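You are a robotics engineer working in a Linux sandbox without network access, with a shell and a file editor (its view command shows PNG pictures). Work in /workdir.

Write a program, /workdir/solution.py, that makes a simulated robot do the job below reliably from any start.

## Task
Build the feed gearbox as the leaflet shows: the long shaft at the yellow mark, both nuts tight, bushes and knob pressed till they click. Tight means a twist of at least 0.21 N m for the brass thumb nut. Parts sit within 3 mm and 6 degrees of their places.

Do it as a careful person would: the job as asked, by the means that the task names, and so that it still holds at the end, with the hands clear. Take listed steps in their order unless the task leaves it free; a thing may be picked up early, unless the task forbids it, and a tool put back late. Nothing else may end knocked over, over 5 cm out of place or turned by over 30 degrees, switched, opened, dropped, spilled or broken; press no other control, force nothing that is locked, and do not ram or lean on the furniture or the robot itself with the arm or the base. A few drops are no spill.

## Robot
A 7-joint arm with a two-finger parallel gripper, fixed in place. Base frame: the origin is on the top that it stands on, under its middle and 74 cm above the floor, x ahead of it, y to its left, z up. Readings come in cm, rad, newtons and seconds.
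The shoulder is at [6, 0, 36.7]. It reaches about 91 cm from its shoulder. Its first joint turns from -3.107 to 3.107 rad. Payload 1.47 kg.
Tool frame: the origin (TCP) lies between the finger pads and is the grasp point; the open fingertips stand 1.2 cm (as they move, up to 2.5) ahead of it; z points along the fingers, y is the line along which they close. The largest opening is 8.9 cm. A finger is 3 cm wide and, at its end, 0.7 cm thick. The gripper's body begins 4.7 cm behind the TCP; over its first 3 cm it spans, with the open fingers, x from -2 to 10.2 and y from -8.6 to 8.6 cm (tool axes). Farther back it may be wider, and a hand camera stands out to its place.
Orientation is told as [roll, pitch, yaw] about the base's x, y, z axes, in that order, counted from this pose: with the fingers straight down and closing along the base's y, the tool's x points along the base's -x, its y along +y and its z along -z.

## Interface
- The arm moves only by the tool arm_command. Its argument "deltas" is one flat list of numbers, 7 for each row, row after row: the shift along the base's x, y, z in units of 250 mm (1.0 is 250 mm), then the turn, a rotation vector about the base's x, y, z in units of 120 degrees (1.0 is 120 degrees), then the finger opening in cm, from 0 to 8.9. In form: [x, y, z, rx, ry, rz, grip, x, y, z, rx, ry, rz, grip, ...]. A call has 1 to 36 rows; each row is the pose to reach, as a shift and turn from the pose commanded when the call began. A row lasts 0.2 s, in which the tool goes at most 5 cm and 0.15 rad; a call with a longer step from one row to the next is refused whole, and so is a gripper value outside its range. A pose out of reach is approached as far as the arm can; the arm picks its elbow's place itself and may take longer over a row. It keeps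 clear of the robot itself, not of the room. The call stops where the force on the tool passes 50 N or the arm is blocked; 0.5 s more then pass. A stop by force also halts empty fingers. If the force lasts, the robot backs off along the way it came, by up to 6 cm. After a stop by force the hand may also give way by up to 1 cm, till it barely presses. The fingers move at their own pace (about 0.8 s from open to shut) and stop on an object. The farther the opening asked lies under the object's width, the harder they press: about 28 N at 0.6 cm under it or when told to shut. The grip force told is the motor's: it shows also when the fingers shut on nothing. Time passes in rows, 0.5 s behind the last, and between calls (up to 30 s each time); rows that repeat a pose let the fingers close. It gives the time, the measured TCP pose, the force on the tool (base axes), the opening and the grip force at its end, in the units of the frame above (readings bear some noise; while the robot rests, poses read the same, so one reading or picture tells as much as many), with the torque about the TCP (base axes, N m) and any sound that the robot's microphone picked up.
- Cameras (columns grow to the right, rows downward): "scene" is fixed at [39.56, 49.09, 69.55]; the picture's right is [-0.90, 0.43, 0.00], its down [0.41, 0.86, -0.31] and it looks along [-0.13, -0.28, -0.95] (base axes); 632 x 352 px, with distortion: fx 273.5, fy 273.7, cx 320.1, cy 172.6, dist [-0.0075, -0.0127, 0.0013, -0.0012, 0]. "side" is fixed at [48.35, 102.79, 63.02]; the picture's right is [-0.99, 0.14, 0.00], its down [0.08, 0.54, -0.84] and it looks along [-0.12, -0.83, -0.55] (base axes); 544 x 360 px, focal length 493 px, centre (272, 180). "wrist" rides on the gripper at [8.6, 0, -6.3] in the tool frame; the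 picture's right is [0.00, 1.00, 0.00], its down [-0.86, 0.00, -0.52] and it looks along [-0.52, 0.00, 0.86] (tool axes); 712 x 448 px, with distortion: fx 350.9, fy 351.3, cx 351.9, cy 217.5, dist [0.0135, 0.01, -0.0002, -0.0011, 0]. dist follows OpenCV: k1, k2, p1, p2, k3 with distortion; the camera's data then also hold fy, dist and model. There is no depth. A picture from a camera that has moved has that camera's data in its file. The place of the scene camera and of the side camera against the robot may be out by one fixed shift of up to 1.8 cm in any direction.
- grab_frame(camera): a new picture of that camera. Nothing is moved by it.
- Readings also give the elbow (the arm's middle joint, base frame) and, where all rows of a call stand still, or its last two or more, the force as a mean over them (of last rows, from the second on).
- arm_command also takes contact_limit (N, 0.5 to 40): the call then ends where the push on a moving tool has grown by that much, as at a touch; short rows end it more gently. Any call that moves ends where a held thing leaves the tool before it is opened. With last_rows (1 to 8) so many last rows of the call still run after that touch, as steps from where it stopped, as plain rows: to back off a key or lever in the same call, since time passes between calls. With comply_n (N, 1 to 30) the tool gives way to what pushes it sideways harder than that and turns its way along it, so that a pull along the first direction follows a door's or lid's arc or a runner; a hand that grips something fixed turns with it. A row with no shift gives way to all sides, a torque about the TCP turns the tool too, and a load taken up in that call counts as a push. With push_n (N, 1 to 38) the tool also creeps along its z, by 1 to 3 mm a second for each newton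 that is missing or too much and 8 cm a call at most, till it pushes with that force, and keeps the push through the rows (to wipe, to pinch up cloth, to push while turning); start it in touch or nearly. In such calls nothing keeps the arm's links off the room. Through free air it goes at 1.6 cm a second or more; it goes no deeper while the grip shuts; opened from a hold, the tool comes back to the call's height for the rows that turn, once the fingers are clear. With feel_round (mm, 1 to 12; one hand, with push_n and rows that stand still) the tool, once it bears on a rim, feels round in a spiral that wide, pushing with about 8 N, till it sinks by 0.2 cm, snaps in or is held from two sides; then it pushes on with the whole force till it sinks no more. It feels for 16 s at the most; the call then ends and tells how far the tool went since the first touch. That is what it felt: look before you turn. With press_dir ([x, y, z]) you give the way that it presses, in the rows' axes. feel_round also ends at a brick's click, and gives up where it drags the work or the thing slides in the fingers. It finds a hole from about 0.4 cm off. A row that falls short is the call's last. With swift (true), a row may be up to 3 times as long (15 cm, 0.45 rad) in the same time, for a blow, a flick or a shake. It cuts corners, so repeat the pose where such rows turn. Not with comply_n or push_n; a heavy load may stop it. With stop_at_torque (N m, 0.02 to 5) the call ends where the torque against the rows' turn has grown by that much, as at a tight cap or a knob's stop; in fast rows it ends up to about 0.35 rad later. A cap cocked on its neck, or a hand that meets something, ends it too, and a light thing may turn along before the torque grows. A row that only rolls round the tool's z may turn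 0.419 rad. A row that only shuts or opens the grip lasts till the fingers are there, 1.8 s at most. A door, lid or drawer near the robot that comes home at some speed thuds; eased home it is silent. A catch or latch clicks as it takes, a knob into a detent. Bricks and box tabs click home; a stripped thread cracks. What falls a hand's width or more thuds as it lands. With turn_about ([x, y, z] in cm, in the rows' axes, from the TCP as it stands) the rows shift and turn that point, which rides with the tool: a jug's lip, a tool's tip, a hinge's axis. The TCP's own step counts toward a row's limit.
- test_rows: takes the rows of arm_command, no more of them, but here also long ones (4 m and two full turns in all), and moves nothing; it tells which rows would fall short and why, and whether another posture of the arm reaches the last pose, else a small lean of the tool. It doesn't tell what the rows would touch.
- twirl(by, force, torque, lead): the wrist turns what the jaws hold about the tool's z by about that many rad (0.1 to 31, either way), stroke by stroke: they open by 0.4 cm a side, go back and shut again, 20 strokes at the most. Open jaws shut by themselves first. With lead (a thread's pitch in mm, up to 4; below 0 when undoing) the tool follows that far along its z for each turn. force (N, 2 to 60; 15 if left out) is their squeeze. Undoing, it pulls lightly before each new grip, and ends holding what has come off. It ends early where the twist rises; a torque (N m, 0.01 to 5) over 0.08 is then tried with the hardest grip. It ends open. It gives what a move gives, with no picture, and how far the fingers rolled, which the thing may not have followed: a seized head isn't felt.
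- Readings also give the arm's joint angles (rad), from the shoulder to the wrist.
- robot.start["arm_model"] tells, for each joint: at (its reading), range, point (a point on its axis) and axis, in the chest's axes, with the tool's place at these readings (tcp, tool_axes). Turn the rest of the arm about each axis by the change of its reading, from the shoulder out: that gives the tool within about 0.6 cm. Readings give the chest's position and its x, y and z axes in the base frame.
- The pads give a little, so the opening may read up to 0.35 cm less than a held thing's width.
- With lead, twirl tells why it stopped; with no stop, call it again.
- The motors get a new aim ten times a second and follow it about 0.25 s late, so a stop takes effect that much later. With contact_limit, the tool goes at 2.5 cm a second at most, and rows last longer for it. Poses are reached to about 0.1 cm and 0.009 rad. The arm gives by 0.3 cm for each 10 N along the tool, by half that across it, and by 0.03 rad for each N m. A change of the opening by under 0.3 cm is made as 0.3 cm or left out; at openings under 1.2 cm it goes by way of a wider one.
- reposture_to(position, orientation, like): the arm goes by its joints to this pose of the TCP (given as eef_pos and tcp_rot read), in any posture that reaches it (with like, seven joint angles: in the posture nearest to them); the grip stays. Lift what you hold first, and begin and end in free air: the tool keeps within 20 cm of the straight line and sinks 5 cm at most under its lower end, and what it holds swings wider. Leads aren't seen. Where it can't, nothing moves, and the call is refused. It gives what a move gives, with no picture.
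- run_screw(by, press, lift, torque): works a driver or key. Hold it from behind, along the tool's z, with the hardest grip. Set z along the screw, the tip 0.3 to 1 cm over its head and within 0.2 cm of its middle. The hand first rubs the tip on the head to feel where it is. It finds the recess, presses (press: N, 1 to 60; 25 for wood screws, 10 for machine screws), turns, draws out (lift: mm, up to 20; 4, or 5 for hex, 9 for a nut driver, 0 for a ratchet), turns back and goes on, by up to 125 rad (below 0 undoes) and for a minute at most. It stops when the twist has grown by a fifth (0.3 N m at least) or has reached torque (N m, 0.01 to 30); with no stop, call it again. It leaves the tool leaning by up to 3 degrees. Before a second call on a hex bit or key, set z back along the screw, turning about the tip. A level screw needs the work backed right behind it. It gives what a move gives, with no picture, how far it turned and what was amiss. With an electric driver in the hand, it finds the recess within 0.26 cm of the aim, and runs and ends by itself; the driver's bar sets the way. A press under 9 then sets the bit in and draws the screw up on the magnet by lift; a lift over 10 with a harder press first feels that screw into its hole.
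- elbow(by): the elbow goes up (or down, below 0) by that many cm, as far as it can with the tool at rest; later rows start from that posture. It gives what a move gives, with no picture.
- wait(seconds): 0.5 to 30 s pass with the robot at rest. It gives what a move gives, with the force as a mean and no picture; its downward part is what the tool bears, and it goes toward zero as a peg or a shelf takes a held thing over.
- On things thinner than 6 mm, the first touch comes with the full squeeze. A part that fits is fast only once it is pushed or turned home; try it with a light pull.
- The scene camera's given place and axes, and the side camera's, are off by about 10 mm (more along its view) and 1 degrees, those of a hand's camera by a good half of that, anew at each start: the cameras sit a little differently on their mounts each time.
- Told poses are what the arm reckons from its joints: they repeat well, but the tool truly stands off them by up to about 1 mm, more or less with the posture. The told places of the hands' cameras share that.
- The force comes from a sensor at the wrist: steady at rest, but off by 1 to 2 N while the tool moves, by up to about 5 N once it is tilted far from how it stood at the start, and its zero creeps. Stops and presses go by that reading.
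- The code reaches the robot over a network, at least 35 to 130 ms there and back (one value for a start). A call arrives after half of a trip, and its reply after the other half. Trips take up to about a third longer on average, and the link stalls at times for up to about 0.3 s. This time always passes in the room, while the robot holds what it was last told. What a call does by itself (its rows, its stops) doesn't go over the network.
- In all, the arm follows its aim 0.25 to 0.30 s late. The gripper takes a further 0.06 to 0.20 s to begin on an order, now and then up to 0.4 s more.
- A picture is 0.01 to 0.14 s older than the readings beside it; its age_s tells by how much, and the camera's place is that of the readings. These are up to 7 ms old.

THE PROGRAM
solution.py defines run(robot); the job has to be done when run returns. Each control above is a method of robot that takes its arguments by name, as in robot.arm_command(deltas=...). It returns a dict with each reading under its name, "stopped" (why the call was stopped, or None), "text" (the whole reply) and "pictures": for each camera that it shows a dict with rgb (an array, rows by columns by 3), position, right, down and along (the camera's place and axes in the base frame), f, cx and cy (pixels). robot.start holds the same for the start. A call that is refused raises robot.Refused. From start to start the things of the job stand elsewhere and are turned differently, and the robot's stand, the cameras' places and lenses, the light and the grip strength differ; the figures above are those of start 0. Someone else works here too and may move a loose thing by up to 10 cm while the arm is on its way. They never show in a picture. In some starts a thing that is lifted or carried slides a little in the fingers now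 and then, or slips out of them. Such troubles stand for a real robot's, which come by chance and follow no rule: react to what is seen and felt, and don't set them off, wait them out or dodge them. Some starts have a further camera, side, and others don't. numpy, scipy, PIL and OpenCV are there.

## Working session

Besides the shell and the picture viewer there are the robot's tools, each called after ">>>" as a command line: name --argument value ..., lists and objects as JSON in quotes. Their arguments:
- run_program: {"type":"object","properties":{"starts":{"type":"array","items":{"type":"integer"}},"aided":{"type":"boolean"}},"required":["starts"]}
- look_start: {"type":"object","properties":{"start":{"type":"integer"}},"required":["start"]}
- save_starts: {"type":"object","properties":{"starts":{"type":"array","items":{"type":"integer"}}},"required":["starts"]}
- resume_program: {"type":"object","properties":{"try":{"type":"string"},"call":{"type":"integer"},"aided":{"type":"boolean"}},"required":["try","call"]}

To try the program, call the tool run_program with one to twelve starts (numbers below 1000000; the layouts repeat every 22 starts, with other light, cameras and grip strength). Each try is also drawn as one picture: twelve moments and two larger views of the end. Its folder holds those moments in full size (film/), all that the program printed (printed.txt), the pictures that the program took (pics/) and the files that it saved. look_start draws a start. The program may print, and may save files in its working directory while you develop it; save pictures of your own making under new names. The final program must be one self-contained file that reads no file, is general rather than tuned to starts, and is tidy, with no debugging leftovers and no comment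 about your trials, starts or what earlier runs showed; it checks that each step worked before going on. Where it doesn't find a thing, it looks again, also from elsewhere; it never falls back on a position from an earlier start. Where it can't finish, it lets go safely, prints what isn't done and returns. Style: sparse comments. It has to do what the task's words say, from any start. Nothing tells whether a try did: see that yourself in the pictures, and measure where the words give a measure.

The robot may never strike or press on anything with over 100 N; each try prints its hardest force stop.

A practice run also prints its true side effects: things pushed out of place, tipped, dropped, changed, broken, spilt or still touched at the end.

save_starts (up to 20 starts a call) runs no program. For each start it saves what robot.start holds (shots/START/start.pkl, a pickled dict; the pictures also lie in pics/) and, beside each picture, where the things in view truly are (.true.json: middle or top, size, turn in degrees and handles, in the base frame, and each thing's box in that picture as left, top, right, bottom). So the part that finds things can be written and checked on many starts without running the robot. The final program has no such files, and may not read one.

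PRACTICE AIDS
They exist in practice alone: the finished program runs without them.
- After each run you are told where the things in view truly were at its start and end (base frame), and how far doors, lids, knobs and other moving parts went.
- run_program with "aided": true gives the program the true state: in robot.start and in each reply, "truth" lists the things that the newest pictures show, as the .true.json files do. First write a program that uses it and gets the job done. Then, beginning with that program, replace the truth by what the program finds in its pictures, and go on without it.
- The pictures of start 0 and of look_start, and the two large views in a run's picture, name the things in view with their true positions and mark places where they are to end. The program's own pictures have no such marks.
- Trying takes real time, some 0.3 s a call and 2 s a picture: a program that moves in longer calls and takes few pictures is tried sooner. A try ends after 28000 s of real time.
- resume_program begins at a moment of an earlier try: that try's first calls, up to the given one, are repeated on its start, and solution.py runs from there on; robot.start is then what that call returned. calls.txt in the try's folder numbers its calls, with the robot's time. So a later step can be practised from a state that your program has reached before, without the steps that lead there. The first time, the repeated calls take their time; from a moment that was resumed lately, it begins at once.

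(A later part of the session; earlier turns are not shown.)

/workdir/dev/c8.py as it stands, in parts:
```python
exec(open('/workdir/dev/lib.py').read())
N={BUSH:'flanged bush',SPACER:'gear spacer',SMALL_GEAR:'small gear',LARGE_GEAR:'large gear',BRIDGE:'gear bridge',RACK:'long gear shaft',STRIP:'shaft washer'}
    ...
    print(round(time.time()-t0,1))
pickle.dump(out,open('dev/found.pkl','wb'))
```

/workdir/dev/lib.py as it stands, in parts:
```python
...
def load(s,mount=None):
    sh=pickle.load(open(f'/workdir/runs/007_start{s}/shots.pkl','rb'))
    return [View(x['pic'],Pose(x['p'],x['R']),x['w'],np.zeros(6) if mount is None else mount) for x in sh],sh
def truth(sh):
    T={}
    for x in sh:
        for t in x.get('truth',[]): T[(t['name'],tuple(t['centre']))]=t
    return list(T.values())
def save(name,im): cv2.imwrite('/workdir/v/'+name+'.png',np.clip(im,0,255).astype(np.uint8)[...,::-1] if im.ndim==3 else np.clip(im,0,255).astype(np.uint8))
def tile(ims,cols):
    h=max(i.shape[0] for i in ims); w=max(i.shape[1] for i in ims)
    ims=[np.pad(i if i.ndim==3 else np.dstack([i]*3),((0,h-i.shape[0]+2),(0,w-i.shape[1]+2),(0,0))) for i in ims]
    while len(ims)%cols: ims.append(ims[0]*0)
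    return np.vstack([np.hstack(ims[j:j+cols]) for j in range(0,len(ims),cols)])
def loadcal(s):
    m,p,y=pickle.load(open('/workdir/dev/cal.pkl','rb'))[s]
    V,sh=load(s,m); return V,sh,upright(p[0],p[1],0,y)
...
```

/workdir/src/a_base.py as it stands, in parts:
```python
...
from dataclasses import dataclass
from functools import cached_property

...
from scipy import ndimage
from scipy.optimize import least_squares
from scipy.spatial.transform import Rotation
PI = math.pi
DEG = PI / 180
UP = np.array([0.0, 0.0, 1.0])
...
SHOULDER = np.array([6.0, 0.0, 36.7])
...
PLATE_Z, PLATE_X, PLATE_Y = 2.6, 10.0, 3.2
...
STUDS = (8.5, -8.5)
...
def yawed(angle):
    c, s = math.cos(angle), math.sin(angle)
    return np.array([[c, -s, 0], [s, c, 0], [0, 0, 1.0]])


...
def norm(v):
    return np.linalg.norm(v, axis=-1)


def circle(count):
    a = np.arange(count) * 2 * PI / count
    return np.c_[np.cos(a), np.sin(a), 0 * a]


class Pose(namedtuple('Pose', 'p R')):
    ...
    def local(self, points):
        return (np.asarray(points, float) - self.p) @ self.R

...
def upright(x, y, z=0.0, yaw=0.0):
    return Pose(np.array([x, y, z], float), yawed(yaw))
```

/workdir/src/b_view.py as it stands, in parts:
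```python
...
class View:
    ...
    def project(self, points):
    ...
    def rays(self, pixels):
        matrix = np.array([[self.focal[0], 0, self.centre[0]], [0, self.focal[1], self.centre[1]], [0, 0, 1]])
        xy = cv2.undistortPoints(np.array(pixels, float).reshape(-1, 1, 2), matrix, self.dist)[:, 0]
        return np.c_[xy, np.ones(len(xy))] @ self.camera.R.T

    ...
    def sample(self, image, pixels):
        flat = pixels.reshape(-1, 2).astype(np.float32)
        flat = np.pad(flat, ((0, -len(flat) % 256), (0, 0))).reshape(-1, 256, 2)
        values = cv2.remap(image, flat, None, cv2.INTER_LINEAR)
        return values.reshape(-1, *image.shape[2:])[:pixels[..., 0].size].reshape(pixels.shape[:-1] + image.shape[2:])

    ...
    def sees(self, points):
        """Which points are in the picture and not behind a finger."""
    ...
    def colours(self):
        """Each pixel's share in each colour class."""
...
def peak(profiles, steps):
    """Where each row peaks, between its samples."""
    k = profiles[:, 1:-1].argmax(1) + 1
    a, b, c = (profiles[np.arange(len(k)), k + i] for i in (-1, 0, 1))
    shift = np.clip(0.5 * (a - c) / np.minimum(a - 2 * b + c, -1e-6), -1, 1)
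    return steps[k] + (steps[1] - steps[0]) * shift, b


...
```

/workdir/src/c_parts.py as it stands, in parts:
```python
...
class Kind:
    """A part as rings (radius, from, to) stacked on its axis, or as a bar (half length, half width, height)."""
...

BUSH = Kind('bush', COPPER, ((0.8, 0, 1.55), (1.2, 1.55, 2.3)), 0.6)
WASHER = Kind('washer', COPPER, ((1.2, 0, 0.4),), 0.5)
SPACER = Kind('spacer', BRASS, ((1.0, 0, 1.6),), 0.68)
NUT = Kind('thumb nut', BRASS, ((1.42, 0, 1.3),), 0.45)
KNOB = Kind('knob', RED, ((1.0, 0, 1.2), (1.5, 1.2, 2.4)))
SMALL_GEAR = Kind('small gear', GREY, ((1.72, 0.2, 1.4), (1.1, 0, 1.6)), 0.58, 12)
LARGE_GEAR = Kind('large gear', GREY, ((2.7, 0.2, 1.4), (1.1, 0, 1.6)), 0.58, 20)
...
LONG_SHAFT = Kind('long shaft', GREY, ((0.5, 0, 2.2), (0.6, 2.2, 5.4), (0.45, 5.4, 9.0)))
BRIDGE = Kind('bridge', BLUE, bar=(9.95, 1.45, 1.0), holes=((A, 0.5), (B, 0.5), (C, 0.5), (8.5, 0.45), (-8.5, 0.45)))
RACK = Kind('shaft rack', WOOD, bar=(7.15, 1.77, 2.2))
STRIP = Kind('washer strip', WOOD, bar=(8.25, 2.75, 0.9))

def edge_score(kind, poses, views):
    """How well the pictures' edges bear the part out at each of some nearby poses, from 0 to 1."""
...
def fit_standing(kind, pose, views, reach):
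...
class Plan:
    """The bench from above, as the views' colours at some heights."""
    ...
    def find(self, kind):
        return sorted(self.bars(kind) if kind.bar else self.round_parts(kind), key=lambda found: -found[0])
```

```bash
cd /workdir; cat > dev/c9.py <<'E'
exec(open('/workdir/dev/lib.py').read())
from scipy.optimize import minimize
F=pickle.load(open('dev/found.pkl','rb'))
mk={'thumb nut':(2,[1.42,1.3,.45],lambda x:Kind('',BRASS,((x[0],0,x[1]),),x[2])),
'knob':(1,[1.0,1.2,1.5,2.4],lambda x:Kind('',RED,((x[0],0,x[1]),(x[2],x[1],x[3])))),
'bush':(2,[.8,1.55,1.2,2.3,.6],lambda x:Kind('',COPPER,((x[0],0,x[1]),(x[2],x[1],x[3])),x[4])),
'spacer':(2,[1,1.6,.68],lambda x:Kind('',BRASS,((x[0],0,x[1]),),x[2])),
'shaft rack':(1,[7.15,1.77,2.2],lambda x:Kind('',WOOD,bar=tuple(x))),
'washer strip':(1,[8.25,2.75,.9],lambda x:Kind('',WOOD,bar=tuple(x))),
'bridge':(1,[9.95,1.45,1.0,.5,.45],lambda x:Kind('',BLUE,bar=tuple(x[:3]),holes=((A,x[3]),(B,x[3]),(C,x[3]),(8.5,x[4]),(-8.5,x[4]))))}
D={s:loadcal(s) for s in (2,7,14,16)}
for n,(c,x0,f) in mk.items():
    items=[]
    for s,(V,sh,H) in D.items():
        for v,q,p,y in F[s,n][:c]:
            vs=sorted([w for w in V if w.sees(p)],key=lambda w:norm(w.camera.p-p))[:5]; items.append([upright(*p,y),vs])
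    x=np.array(x0,float)
    for it in range(2):
        k=f(x)
        for I in items: I[0],q=fit_standing(k,I[0],I[1],.16)
        for j in range(len(x)):
            ds=np.arange(-.15,.151,.03); sc=[]
            for d in ds:
                y=x.copy(); y[j]+=d; k=f(y); sc.append(np.mean([edge_score(k,[p],vs)[0] for p,vs in items]))
            x[j]+=peak(ndimage.gaussian_filter1d(np.array([sc]),1,axis=1),ds)[0][0]
        print(n,x.round(2),round(max(sc),3))
E
python dev/c9.py
```

```text
thumb nut [1.37 1.35 0.41] 0.753
thumb nut [1.36 1.39 0.4 ] 0.76
knob [1.03 1.35 1.48 2.44] 0.673
knob [1.01 1.34 1.47 2.48] 0.678
bush [0.76 1.7  1.19 2.25 0.51] 0.721
bush [0.75 1.71 1.19 2.24 0.51] 0.726
spacer [1.   1.58 0.66] 0.749
spacer [1.   1.57 0.66] 0.751
shaft rack [7.14 1.79 2.22] 0.67
shaft rack [7.14 1.81 2.23] 0.673
washer strip [8.28 2.81 0.91] 0.797
washer strip [8.3  2.81 0.91] 0.798
bridge [9.97 1.47 0.97 0.48 0.44] 0.77
bridge [9.96 1.48 0.95 0.48 0.44] 0.772
```

```bash
cd /workdir; python - <<'E'
s=open('src/c_parts.py').read()
s=s.replace("((0.8, 0, 1.55), (1.2, 1.55, 2.3)), 0.6)","((0.77, 0, 1.7), (1.19, 1.7, 2.27)), 0.51)")
s=s.replace("((1.0, 0, 1.6),), 0.68)","((1.0, 0, 1.58),), 0.66)")
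s=s.replace("((1.42, 0, 1.3),), 0.45)","((1.38, 0, 1.4),), 0.4)")
s=s.replace("((1.0, 0, 1.2), (1.5, 1.2, 2.4))","((1.0, 0, 1.35), (1.48, 1.35, 2.48))")
s=s.replace("bar=(9.95, 1.45, 1.0), holes=((A, 0.5), (B, 0.5), (C, 0.5), (8.5, 0.45), (-8.5, 0.45))","bar=(9.97, 1.48, 0.97), holes=((A, 0.48), (B, 0.48), (C, 0.48), (8.5, 0.44), (-8.5, 0.44))")
s=s.replace("(7.15, 1.77, 2.2)","(7.14, 1.8, 2.2)").replace("(8.25, 2.75, 0.9)","(8.3, 2.8, 0.9)")
open('src/c_parts.py','w').write(s)
E
cat > src/d_bench.py <<'E'
@dataclass(eq=False)
class Part:
    kind: Kind
    pose: Pose
    fitted: bool = False

    def solids(self):
        if self.kind.bar:
            return [solid(self.pose, *self.kind.bar[:2], 0, 0, self.kind.height)]
        return [solid(self.pose, 0, 0, radius, low, high) for radius, low, high in self.kind.rings]


def solid(pose, half_x, half_y, radius, low, high):
    """A box with rounded uprights; with no half sides, a cylinder."""
    return Pose(pose(0, 0, (low + high) / 2), pose.R), np.array([half_x, half_y, (high - low) / 2]), radius


def distance(points, shape):
    pose, half, radius = shape
    out = abs(pose.local(points)) - half
    side = norm(np.maximum(out[..., :2], 0)) + np.minimum(out[..., :2].max(-1), 0) - radius
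    return np.hypot(np.maximum(side, 0), np.maximum(out[..., 2], 0)) + np.minimum(np.maximum(side, out[..., 2]), 0)


def corners(shape, margin):
    pose, half, radius = shape
    ring = circle(16) @ yawed(PI / 16).T
    ring = ring * (radius + margin) + np.sign(ring) * half
    return pose(np.vstack([ring - UP * half, ring + UP * (half + margin)]))


ORIGIN = upright(0, 0)
STAND = [solid(upright(0, 4.5), 14.2, 18, 0, 6, 10.5), solid(ORIGIN, 0, 0, 11.8, 0, 6),
         solid(upright(*SHOULDER[:2]), 0, 0, 7, 10, 44)]


def housing_solids(pose):
    return [solid(pose, 11.7, 3.6, 0.5, 0, 0.9), solid(pose, 9.4, 2.7, 0.9, 0, PLATE_Z)] + [
        solid(pose @ upright(x, 0), 0, 0, radius, 0, top) for x in STUDS for radius, top in ((1.0, 7.05), (0.4, 8.7))]


def leaning_board(views):
    """The plane and the points of a large printed board, such as the leaflet, if there is one."""
    sift, matcher, found = cv2.SIFT_create(1500), cv2.BFMatcher(), []
    features = [sift.detectAndCompute(view.rgb.mean(2).astype(np.uint8), None) for view in views]
    for (one, (keys1, marks1)), (two, (keys2, marks2)) in combinations(zip(views, features), 2):
        if min(len(keys1), len(keys2)) < 2 or not 8 < norm(one.camera.p - two.camera.p) < 45:
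            continue
        pairs = [a for a, b in matcher.knnMatch(marks1, marks2, 2) if a.distance < 0.7 * b.distance]
        if pairs:
            u, v = one.rays([keys1[m.queryIdx].pt for m in pairs]), two.rays([keys2[m.trainIdx].pt for m in pairs])
            across, base = np.cross(u, v), two.camera.p - one.camera.p
            size = np.maximum(norm(across), 1e-6)
            points = one.camera.p + u * ((np.cross(base, v) * across).sum(1) / size ** 2)[:, None]
            found.extend(points[(abs(across @ base) < 0.2 * size) & (size > 0.15) & (abs(points[:, 2] - 16) < 13)])
    points, best = np.array(found), []
    for a, b, c in np.random.default_rng(0).choice(points, (300, 3)) if len(points) > 40 else []:
        normal = np.cross(b - a, c - a)
        near = points[abs((points - a) @ normal) < 0.4 * norm(normal)]
        if len(near) > len(best) and 0.1 < abs(normal[2]) / norm(normal) < 0.9:
            best = near
    if len(best) < 40:
        return None
    normal = np.linalg.svd(best - best.mean(0), full_matrices=False)[2][2]
    return normal * np.sign(normal[2]), best


class Bench:
    """What stands where: the housing, the parts, and the heights of all other things."""
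    HALF = (50, 36)

    def __init__(self, housing):
        self.housing, self.parts, self.fixtures = housing, [], []
        x, y = np.mgrid[-self.HALF[0]:self.HALF[0] + 1, -self.HALF[1]:self.HALF[1] + 1]
        self.cells = housing(np.dstack([x, y, 0 * x]))
        self.mat = np.zeros(x.shape, bool)
        self.set_heights(np.zeros(x.shape))

    def set_heights(self, heights):
        self.heights = heights
        taken = np.arange(45) < heights[..., None]
        self.room = ndimage.distance_transform_edt(~taken) - 0.8 if taken.any() else np.full(taken.shape, 99.0)

    def solids(self, but=None):
        return STAND + housing_solids(self.housing) + [
            shape for part in self.parts + self.fixtures if part is not but for shape in part.solids()]

    def carve(self, views):
        """Space is free where some view sees the mat, or a known thing, through it."""
        voxels = self.cells[:, :, None] + UP * (np.arange(32)[:, None] + 0.5)
        free, seen = np.zeros(voxels.shape[:3], bool), np.zeros(self.mat.shape, bool)
        for view in views:
            clear = np.uint8(view.colours[..., MAT] > 0.5) * 255
            self.mat |= view.sample(clear, view.project(self.cells)) > 200
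            for shape in self.solids()[len(STAND):]:
                cv2.fillConvexPoly(clear, cv2.convexHull(np.int32(view.project(corners(shape, 0.5)))), 255)
            free |= view.sample(clear, view.project(voxels)) > 200
            seen |= view.sees(self.cells)
        top = np.zeros(self.mat.shape, np.uint8)
        cv2.fillConvexPoly(top, cv2.convexHull(np.int32(np.argwhere(self.mat)[:, ::-1])), 1)
        self.top = ndimage.distance_transform_edt(top)
        heights = np.cumprod(~free, 2).sum(2) * (seen & (self.top > 1) & (distance(self.cells + 8 * UP, STAND[0]) > 1.5))
        board = leaning_board(views)
        if board is not None:
            normal, points = board
            along = np.cross(normal, UP) / norm(np.cross(normal, UP))
            labels = ndimage.label(heights > 0)[0]
            own = np.median(self.lookup(labels, points, 0))
            ends = np.percentile(points @ along, [1, 99]) + [-6, 6]
            under = (labels == own) & (self.cells @ along > ends[0]) & (self.cells @ along < ends[1])
            face = (points.mean(0) - self.cells) @ normal / normal[2]
            heights = np.where(under, np.minimum(heights, np.maximum(face, 1)), heights)
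        self.set_heights(heights)

    def lookup(self, grid, points, order=1):
        index = self.housing.local(points) + [*self.HALF, -0.5]
        return ndimage.map_coordinates(grid, np.moveaxis(index, -1, 0)[:grid.ndim], order=order, mode='nearest')

    def clearance(self, points, but=None, enough=2.0):
        middle = points.mean(0)
        spread = norm(points - middle).max()
        gaps = [distance(points, shape).min() for shape in self.solids(but)
                if distance(middle, shape) < spread + enough]
        return min([enough, self.lookup(self.room, points).min()] + gaps)

    def take_stock(self, views, kinds, area, half_x, half_y):
        """Finds the parts in an area. Returns them, the surest first."""
        plan, found = Plan(views, area, half_x, half_y), []
        for kind in kinds:
            for colour, pose in plan.find(kind)[:6]:
                near = sorted((v for v in views if v.sees(pose.p)), key=lambda v: norm(v.camera.p - pose.p))[:3]
                pose, edges = fit_standing(kind, pose, near, 0.32)
                found.append((colour * edges / (0.6 if kind.teeth else 1), Part(kind, pose)))
        parts = []
        for score, part in sorted(found, key=lambda entry: -entry[0]):
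            apart = all(distance(part.pose(0, 0, 0.5), shape) > 0.5 for other in parts for shape in other.solids())
            if score > 0.32 and apart:
                parts.append(part)
        return parts


E
sed -i 's/^from functools import cached_property/from functools import cached_property\nfrom itertools import combinations/' src/a_base.py
cat > dev/c10.py <<'E'
exec(open('/workdir/dev/lib.py').read())
ims=[]
for s in S:
    V,sh,H=loadcal(s); T=truth(sh); t0=time.time(); W=V[4:]+V[:1]
    b=Bench(H); F=b.take_stock(W,(BUSH,SPACER,NUT,KNOB,SMALL_GEAR,LARGE_GEAR,BRIDGE,RACK,STRIP),H@upright(3,0),45,30)
    b.parts=F; t1=time.time()
    R=[p for p in F if p.kind is RACK][0]
    b.parts+=[Part(LONG_SHAFT,R.pose@upright(x,0,.6)) for x in(-4.8,0,4.8)]
    R=[p for p in F if p.kind is STRIP][0]
    b.parts+=[Part(WASHER,R.pose@upright(x,0,1.9)) for x in(-5.5,0,5.5)]
    b.carve(W); n,pts=leaning_board(W)
    print(s,len(F),round(math.asin(n[2])/DEG,1),len(pts),round(t1-t0,1),round(time.time()-t1,1))
    im=cv2.applyColorMap(np.uint8(np.clip(b.heights*8,0,255)),cv2.COLORMAP_JET)[...,::-1].copy(); im[b.heights==0]=40; im[(b.heights==0)&(b.top>0)]=90
    im=cv2.resize(im.transpose(1,0,2)[::-1],None,fx=4.5,fy=4.5,interpolation=0)
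    for p in b.parts:
        q=H.local(p.pose.p); cv2.circle(im,(int((q[0]+50.5)*4.5),int((36.5-q[1])*4.5)),4,(255,255,255),1)
    ims.append(im)
save('a',tile(ims,4))
E
python dev/c10.py
```

```text
Traceback (most recent call last):
  File "/workdir/dev/c10.py", line 11, in <module>
    b.carve(W); n,pts=leaning_board(W)
                ^^^^^
TypeError: cannot unpack non-iterable NoneType object
```

View /workdir/v/a.png

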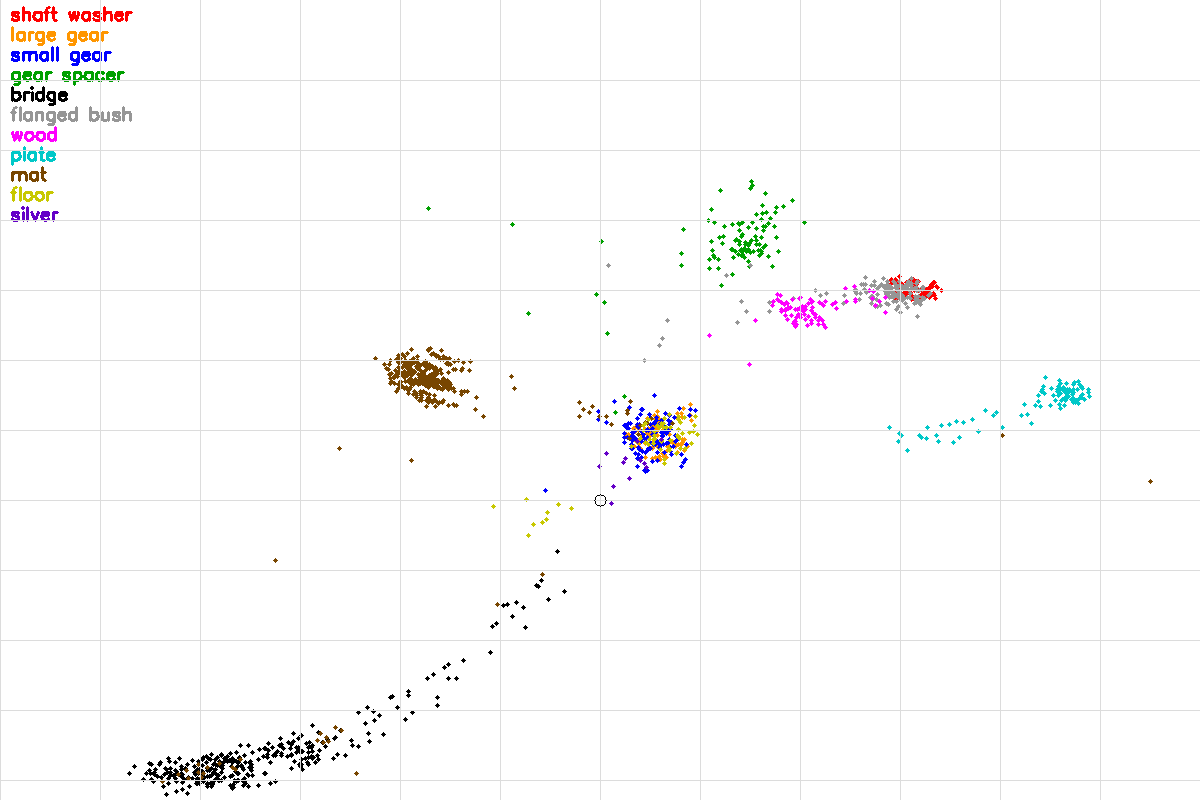

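```bash
cd /workdir; python - <<'E'
s=open('src/d_bench.py').read()
a=s.index('def leaning_board'); b=s.index('class Bench')
s=s[:a]+'''def leaning_board(views, rim, facing):
    """The foot, the length and the lean of a printed board, such as the leaflet, among a footprint's rim points."""
    best = []
    for yaw in np.arange(0, 2 * PI, DEG):
        depth = (rim - facing) @ yawed(yaw)[:, 1]
        for level in np.arange(max(depth.min(), 0), min(depth.min() + 3, depth.max()), 0.5):
            near = abs(depth - level) < 0.6
            if near.sum() > len(best):
                best, foot = rim[near], upright(*rim[near].mean(0)[:2], 0, yaw)
    if len(best) < 20:
        return None
    ends = np.percentile(foot.local(best)[:, 0], [0, 100])
    x, up = np.meshgrid(np.arange(ends[0] + 1, ends[1] - 1, 0.25), np.arange(1, 16, 0.25))
    shades = [cv2.GaussianBlur(view.rgb[..., 0], (0, 0), 2.5) for view in views]

    def likeness(lean):
        face = foot(np.dstack([x, up * math.sin(lean), up * math.cos(lean)]))
        looks = [(view.sample(shade, view.project(face)), view.sees(face)) for view, shade in zip(views, shades)]
        return np.mean([np.corrcoef(a[s & t], b[s & t])[0, 1] for (a, s), (b, t) in combinations(looks, 2)
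                        if (s & t).mean() > 0.3] or 0)

    score, lean = max((likeness(lean), lean) for lean in np.arange(2, 50, 2) * DEG)
    return (foot, ends, lean) if score > 0.5 else None


'''+s[b:]
a=s.index('        board = leaning_board(views)'); b=s.index('        self.set_heights(heights)\n\n    def lookup')
s=s[:a]+'''        labels, count = ndimage.label(heights > 0)
        for own in (labels == i for i in range(1, count + 1)):
            rim = self.cells[own & ndimage.binary_dilation(self.mat)]
            board = leaning_board(views, rim, self.housing.p) if len(rim) > 30 else None
            if board:
                foot, ends, lean = board
                x, y, _ = foot.local(self.cells).transpose(2, 0, 1)
                under = own & (x > ends[0] - 4) & (x < ends[1] + 4)
                heights = np.where(under, np.minimum(heights, np.maximum((y + 0.5) / math.tan(lean), 1)), heights)
'''+s[b:]
open('src/d_bench.py','w').write(s)
s=open('dev/c10.py').read()
s=s.replace("b.carve(W); n,pts=leaning_board(W)","b.carve(W)").replace("round(math.asin(n[2])/DEG,1),len(pts),","")
s=s.replace("ims=[]","ims=[]\nlb=leaning_board\ndef leaning_board(*a):\n    r=lb(*a); print('   board',r and (r[1].round(),round(r[2]/DEG)),end=''); return r")
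open('dev/c10.py','w').write(s)
E
python dev/c10.py
```

```text
   board (array([-21.,  20.]), 26)   board None1 21 14.1 0.8
   board (array([-20.,  21.]), 24)   board None2 21 13.7 0.8
   board (array([-22.,  20.]), 22)   board None4 21 13.1 0.7
   board (array([-21.,  21.]), 26)   board None6 21 13.4 0.8
   board (array([-22.,  20.]), 26)   board None7 21 13.5 0.8
   board None   board None   board None8 21 13.6 1.2
   board (array([-20.,  22.]), 26)   board None13 21 13.9 0.8
   board (array([-24.,  18.]), 22)   board None14 21 13.7 0.8
   board (array([-21.,  20.]), 22)   board None15 21 13.2 0.8
   board None   board None16 21 13.2 0.8
   board (array([-22.,  19.]), 24)   board None18 21 13.3 0.8
   board (array([-19.,  22.]), 24)   board None   board (array([-7.,  7.]), 2)19 21 13.1 1.0
```

View /workdir/v/a.png

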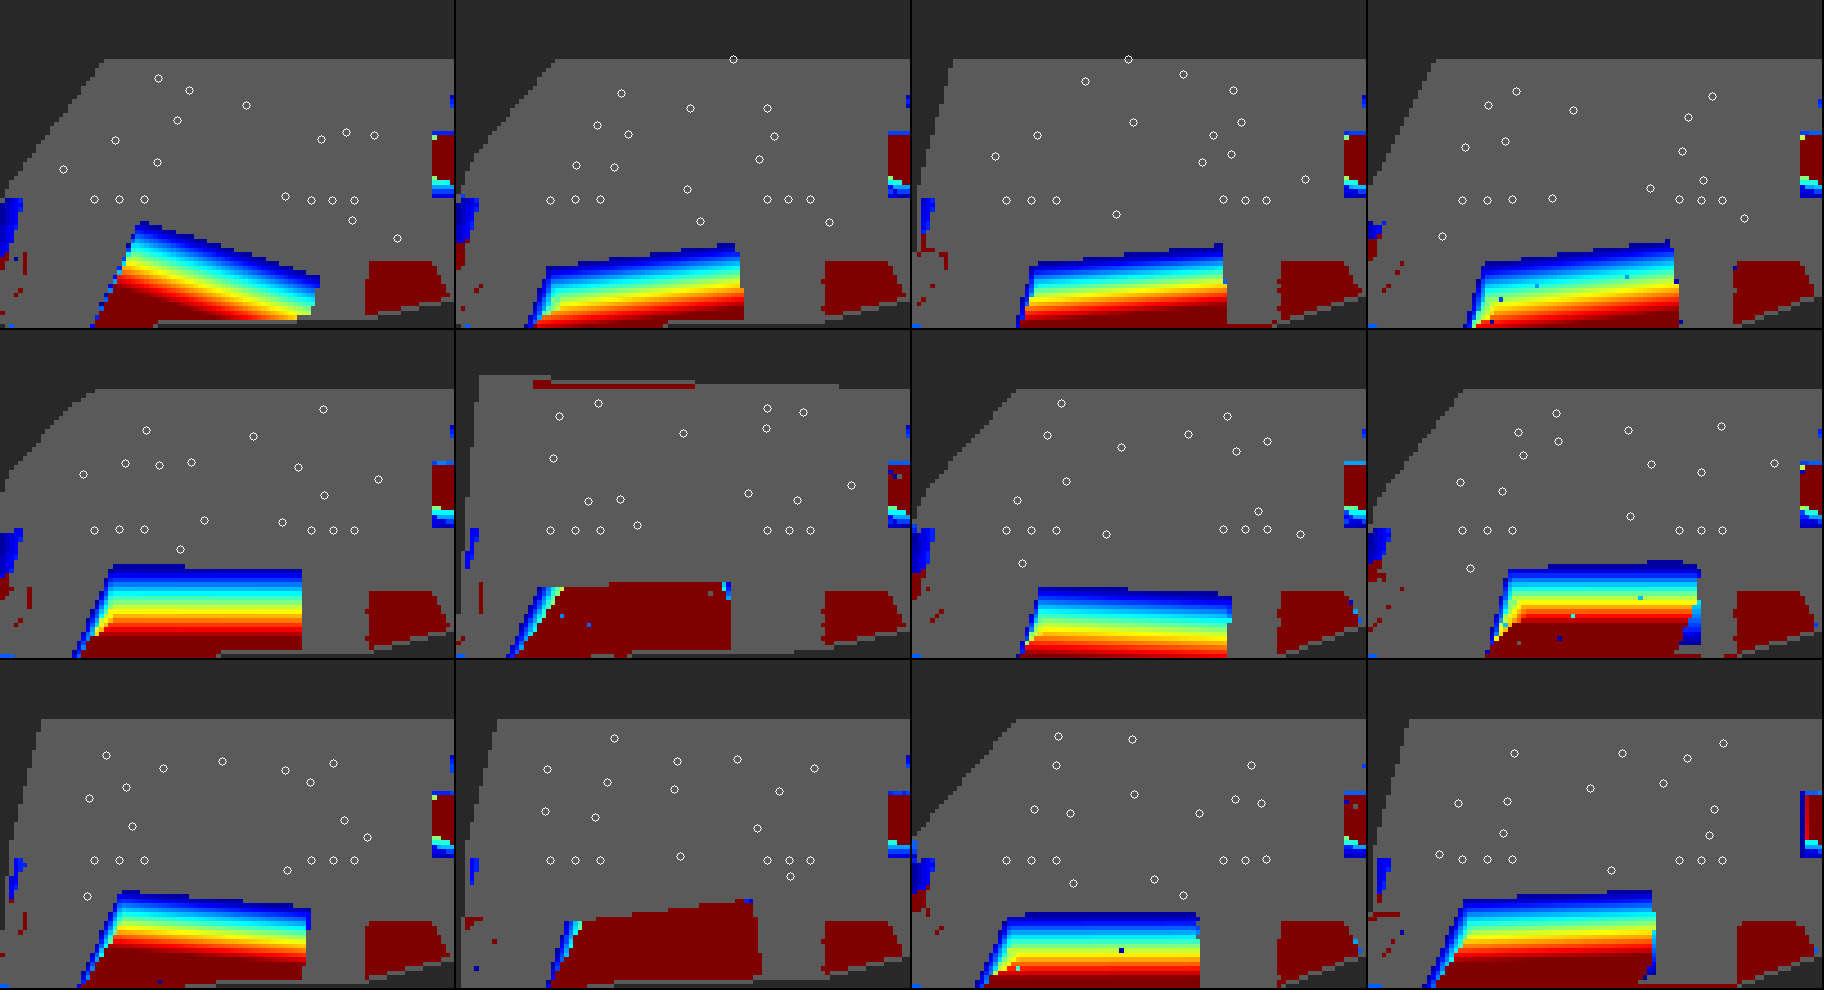

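```bash
cd /workdir; python - <<'E'
s=open('src/d_bench.py').read()
a=s.index('    def likeness(lean)'); b=s.index('class Bench')
s=s[:a]+'''    def unlikeness(lean, shift=0.0, turn=0.0):
        face = (foot @ upright(0, shift, 0, turn))(np.dstack([x, up * math.sin(lean), up * math.cos(lean)]))
        looks = [(view.sample(shade, view.project(face)), view.sees(face)) for view, shade in zip(views, shades)]
        return -np.mean([np.corrcoef(a[s & t], b[s & t])[0, 1] for (a, s), (b, t) in combinations(looks, 2)
                         if (s & t).mean() > 0.3] or 0)

    first = np.array([min(np.arange(4, 50, 3) * DEG, key=unlikeness), 0, 0])
    simplex = first + np.diag([0.05, -0.5, 0.02, 0])[:, :3]
    best = minimize(lambda x: unlikeness(*x), first, method='Nelder-Mead',
                    options=dict(initial_simplex=simplex, maxfev=60))
    lean, shift, turn = best.x
    return (foot @ upright(0, shift, 0, turn), ends, lean) if best.fun < -0.6 and lean > 0.1 else None


'''+s[b:]
s=s.replace("np.maximum((y + 0.5) / math.tan(lean), 1)","np.maximum(y / math.tan(lean), 1)")
s=s.replace('''        top = np.zeros(self.mat.shape, np.uint8)
        cv2.fillConvexPoly(top, cv2.convexHull(np.int32(np.argwhere(self.mat)[:, ::-1])), 1)
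        self.top = ndimage.distance_transform_edt(top)
        heights = np.cumprod(~free, 2).sum(2) * (seen & (self.top > 1) & (distance(self.cells + 8 * UP, STAND[0]) > 1.5))
''','''        top, square = np.zeros(self.mat.shape, np.uint8), np.ones((3, 3))
        self.mat = ndimage.binary_opening(self.mat, square)
        cv2.fillConvexPoly(top, cv2.convexHull(np.int32(np.argwhere(self.mat)[:, ::-1])), 1)
        self.top = ndimage.distance_transform_edt(top)
        taken = seen & ~free[..., 0] & (self.top > 1) & (distance(self.cells + 8 * UP, STAND[0]) > 1.5)
        heights = np.cumprod(~free, 2).sum(2) * ndimage.binary_opening(taken, square)
''')
s=s.replace("seen |= view.sees(self.cells)","seen |= view.sample(view.colours, view.project(self.cells)).sum(2) > 0.99")
s=s.replace("own & ndimage.binary_dilation(self.mat)","own & ~ndimage.binary_erosion(own) & ndimage.binary_dilation(self.mat, iterations=2)")
open('src/d_bench.py','w').write(s)
s=open('src/a_base.py').read()
s=s.replace("import least_squares","import least_squares, minimize")
open('src/a_base.py','w').write(s)
E
python dev/c10.py
```

```text
   board (array([-20.,  20.]), 29)1 21 14.8 1.4
   board (array([-21.,  21.]), 29)2 21 13.5 1.4
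   board (array([-20.,  20.]), 29)4 21 13.1 1.5
   board (array([-21.,  21.]), 30)   board None6 21 13.5 1.4
   board (array([-15.,  26.]), 30)7 21 13.4 1.5
   board None8 21 13.2 1.5
   board (array([-21.,  21.]), 30)   board None13 21 13.4 1.5
   board (array([-19.,  19.]), 30)   board None14 21 13.3 1.4
   board (array([-21.,  21.]), 29)15 21 13.6 1.4
   board None16 21 13.0 1.4
   board (array([-21.,  21.]), 29)   board None18 21 13.4 1.4
   board (array([-20.,  21.]), 29)19 21 13.2 1.4
```

View /workdir/v/a.png

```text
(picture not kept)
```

```bash
cd /workdir; python - <<'E'
import pickle
s=pickle.load(open('shots/0/start.pkl','rb')); print(s['arm_model']); print(s['text'][:1500]); print([k for k in s])
E
```

```text
{'at': [1.33099, -0.3372, 0.11013, 2.49774, 0.04381, 0.97948, -1.73154], 'range': [[-3.05433, 3.05433], [-2.02458, 2.05949], [-3.05433, 3.05433], [-0.05236, 3.15905], [-3.05433, 3.05433], [-1.65806, 3.10669], [-3.05433, 3.05433]], 'point': [[6.0, 0.0, 0.0], [6.0, 0.0, 0.0], [3.7, -9.42, 27.65], [4.31, -4.49, 29.38], [9.2, 27.89, 16.72], [9.2, 27.89, 16.72], [10.41, 35.39, 7.02]], 'axis': [[0.0, 0.0, 1.0], [-0.9714, 0.2375, 0.0], [-0.0786, -0.3213, 0.9437], [-0.9901, 0.1354, -0.0363], [0.1325, 0.8196, -0.5574], [-0.9872, 0.1596, 0.0], [0.0, 0.0, -1.0]], 'slides': [False, False, False, False, False, False, False], 'tcp': [10.41, 35.39, -7.96], 'tool_axes': [[-1.0, -0.0004, 0.0], [-0.0004, 1.0, 0.0], [0.0, 0.0, -1.0]]}
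clock: 0.0
eef_pos: [10.39, 35.41, 28.74]
tcp_rot: [0.0, 0.001, 0.0]
force: [0.0, 0.0, 0.0]
wrist_torque: [0.0, 0.0, 0.0]
gripper_width: 8.87
grip_force: 0.0
joint angles: [1.332, -0.337, 0.11, 2.498, 0.044, 0.979, -1.731]
elbow: [4.3, -4.5, 66.08]
chest position: [0.0, -0.0, 36.69]
chest axes: [[1.0, 0.0002, 0.0], [-0.0002, 1.0, 0.0], [0.0, 0.0, 1.0]]
['stopped', 'text', 'clock', 'eef_pos', 'tcp_rot', 'force', 'wrist_torque', 'gripper_width', 'grip_force', 'joint angles', 'elbow', 'chest position', 'chest axes', 'pictures', 'arm_model']
```

```bash
cd /workdir; cat > dev/c11.py <<'E'
src=open('/workdir/dev/lib.py').read()
exec(src)
code=open('src/d_bench.py').read()
exec(code[code.index('def leaning_board'):code.index('class Bench')].replace("    lean, shift, turn = best.x","    print(len(rim),H.local(foot.p).round(1),round((foot.yaw-H.yaw)/DEG),ends.round(),first,best.x,best.fun,[round(unlikeness(l*DEG),2) for l in range(10,50,4)])\n    lean, shift, turn = best.x").replace("    if len(best) < 20:","    print('rim',len(rim),len(best))\n    if len(best) < 20:"))
for s in (8,16,7,15):
    V,sh,H=loadcal(s); W=V[4:]+V[:1]
    b=Bench(H); b.carve(W)
E
python dev/c11.py
```

```text
rim 74 45
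74 [-10.2 -20.4   0. ] 180 [-20.  22.] [0.06981317 0.         0.        ] [0.11981317 0.         0.        ] -0.0 [np.float64(-0.0), np.float64(-0.0), np.float64(-0.0), np.float64(-0.0), np.float64(-0.0), np.float64(-0.0), np.float64(-0.0), np.float64(-0.0), np.float64(-0.0), np.float64(-0.0)]
rim 41 17
rim 34 15
rim 33 15
rim 42 19
rim 73 42
73 [ -5.5 -19.7   0. ] -173 [-21.  21.] [0.06981317 0.         0.        ] [0.11981317 0.         0.        ] -0.0 [np.float64(-0.0), np.float64(-0.0), np.float64(-0.0), np.float64(-0.0), np.float64(-0.0), np.float64(-0.0), np.float64(-0.0), np.float64(-0.0), np.float64(-0.0), np.float64(-0.0)]
rim 32 16
rim 64 26
64 [  0.5 -16.8   0. ] -182 [-15.  26.] [0.43633231 0.         0.        ] [ 5.15742413e-01 -5.77496369e-01  3.22783558e-04] -0.9747568671957687 [np.float64(-0.66), np.float64(-0.7), np.float64(-0.8), np.float64(-0.89), np.float64(-0.96), np.float64(-0.88), np.float64(-0.73), np.float64(-0.6), np.float64(-0.52), np.float64(-0.44)]
rim 60 18
rim 33 15
rim 79 42
79 [ -2.5 -17.    0. ] 175 [-21.  21.] [0.38397244 0.         0.        ] [ 0.50751797 -0.82435091 -0.00108903] -0.9944387566489206 [np.float64(-0.9), np.float64(-0.94), np.float64(-0.97), np.float64(-0.98), np.float64(-0.98), np.float64(-0.96), np.float64(-0.93), np.float64(-0.9), np.float64(-0.86), np.float64(-0.78)]
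rim 42 17
rim 36 16
rim 33 15
```

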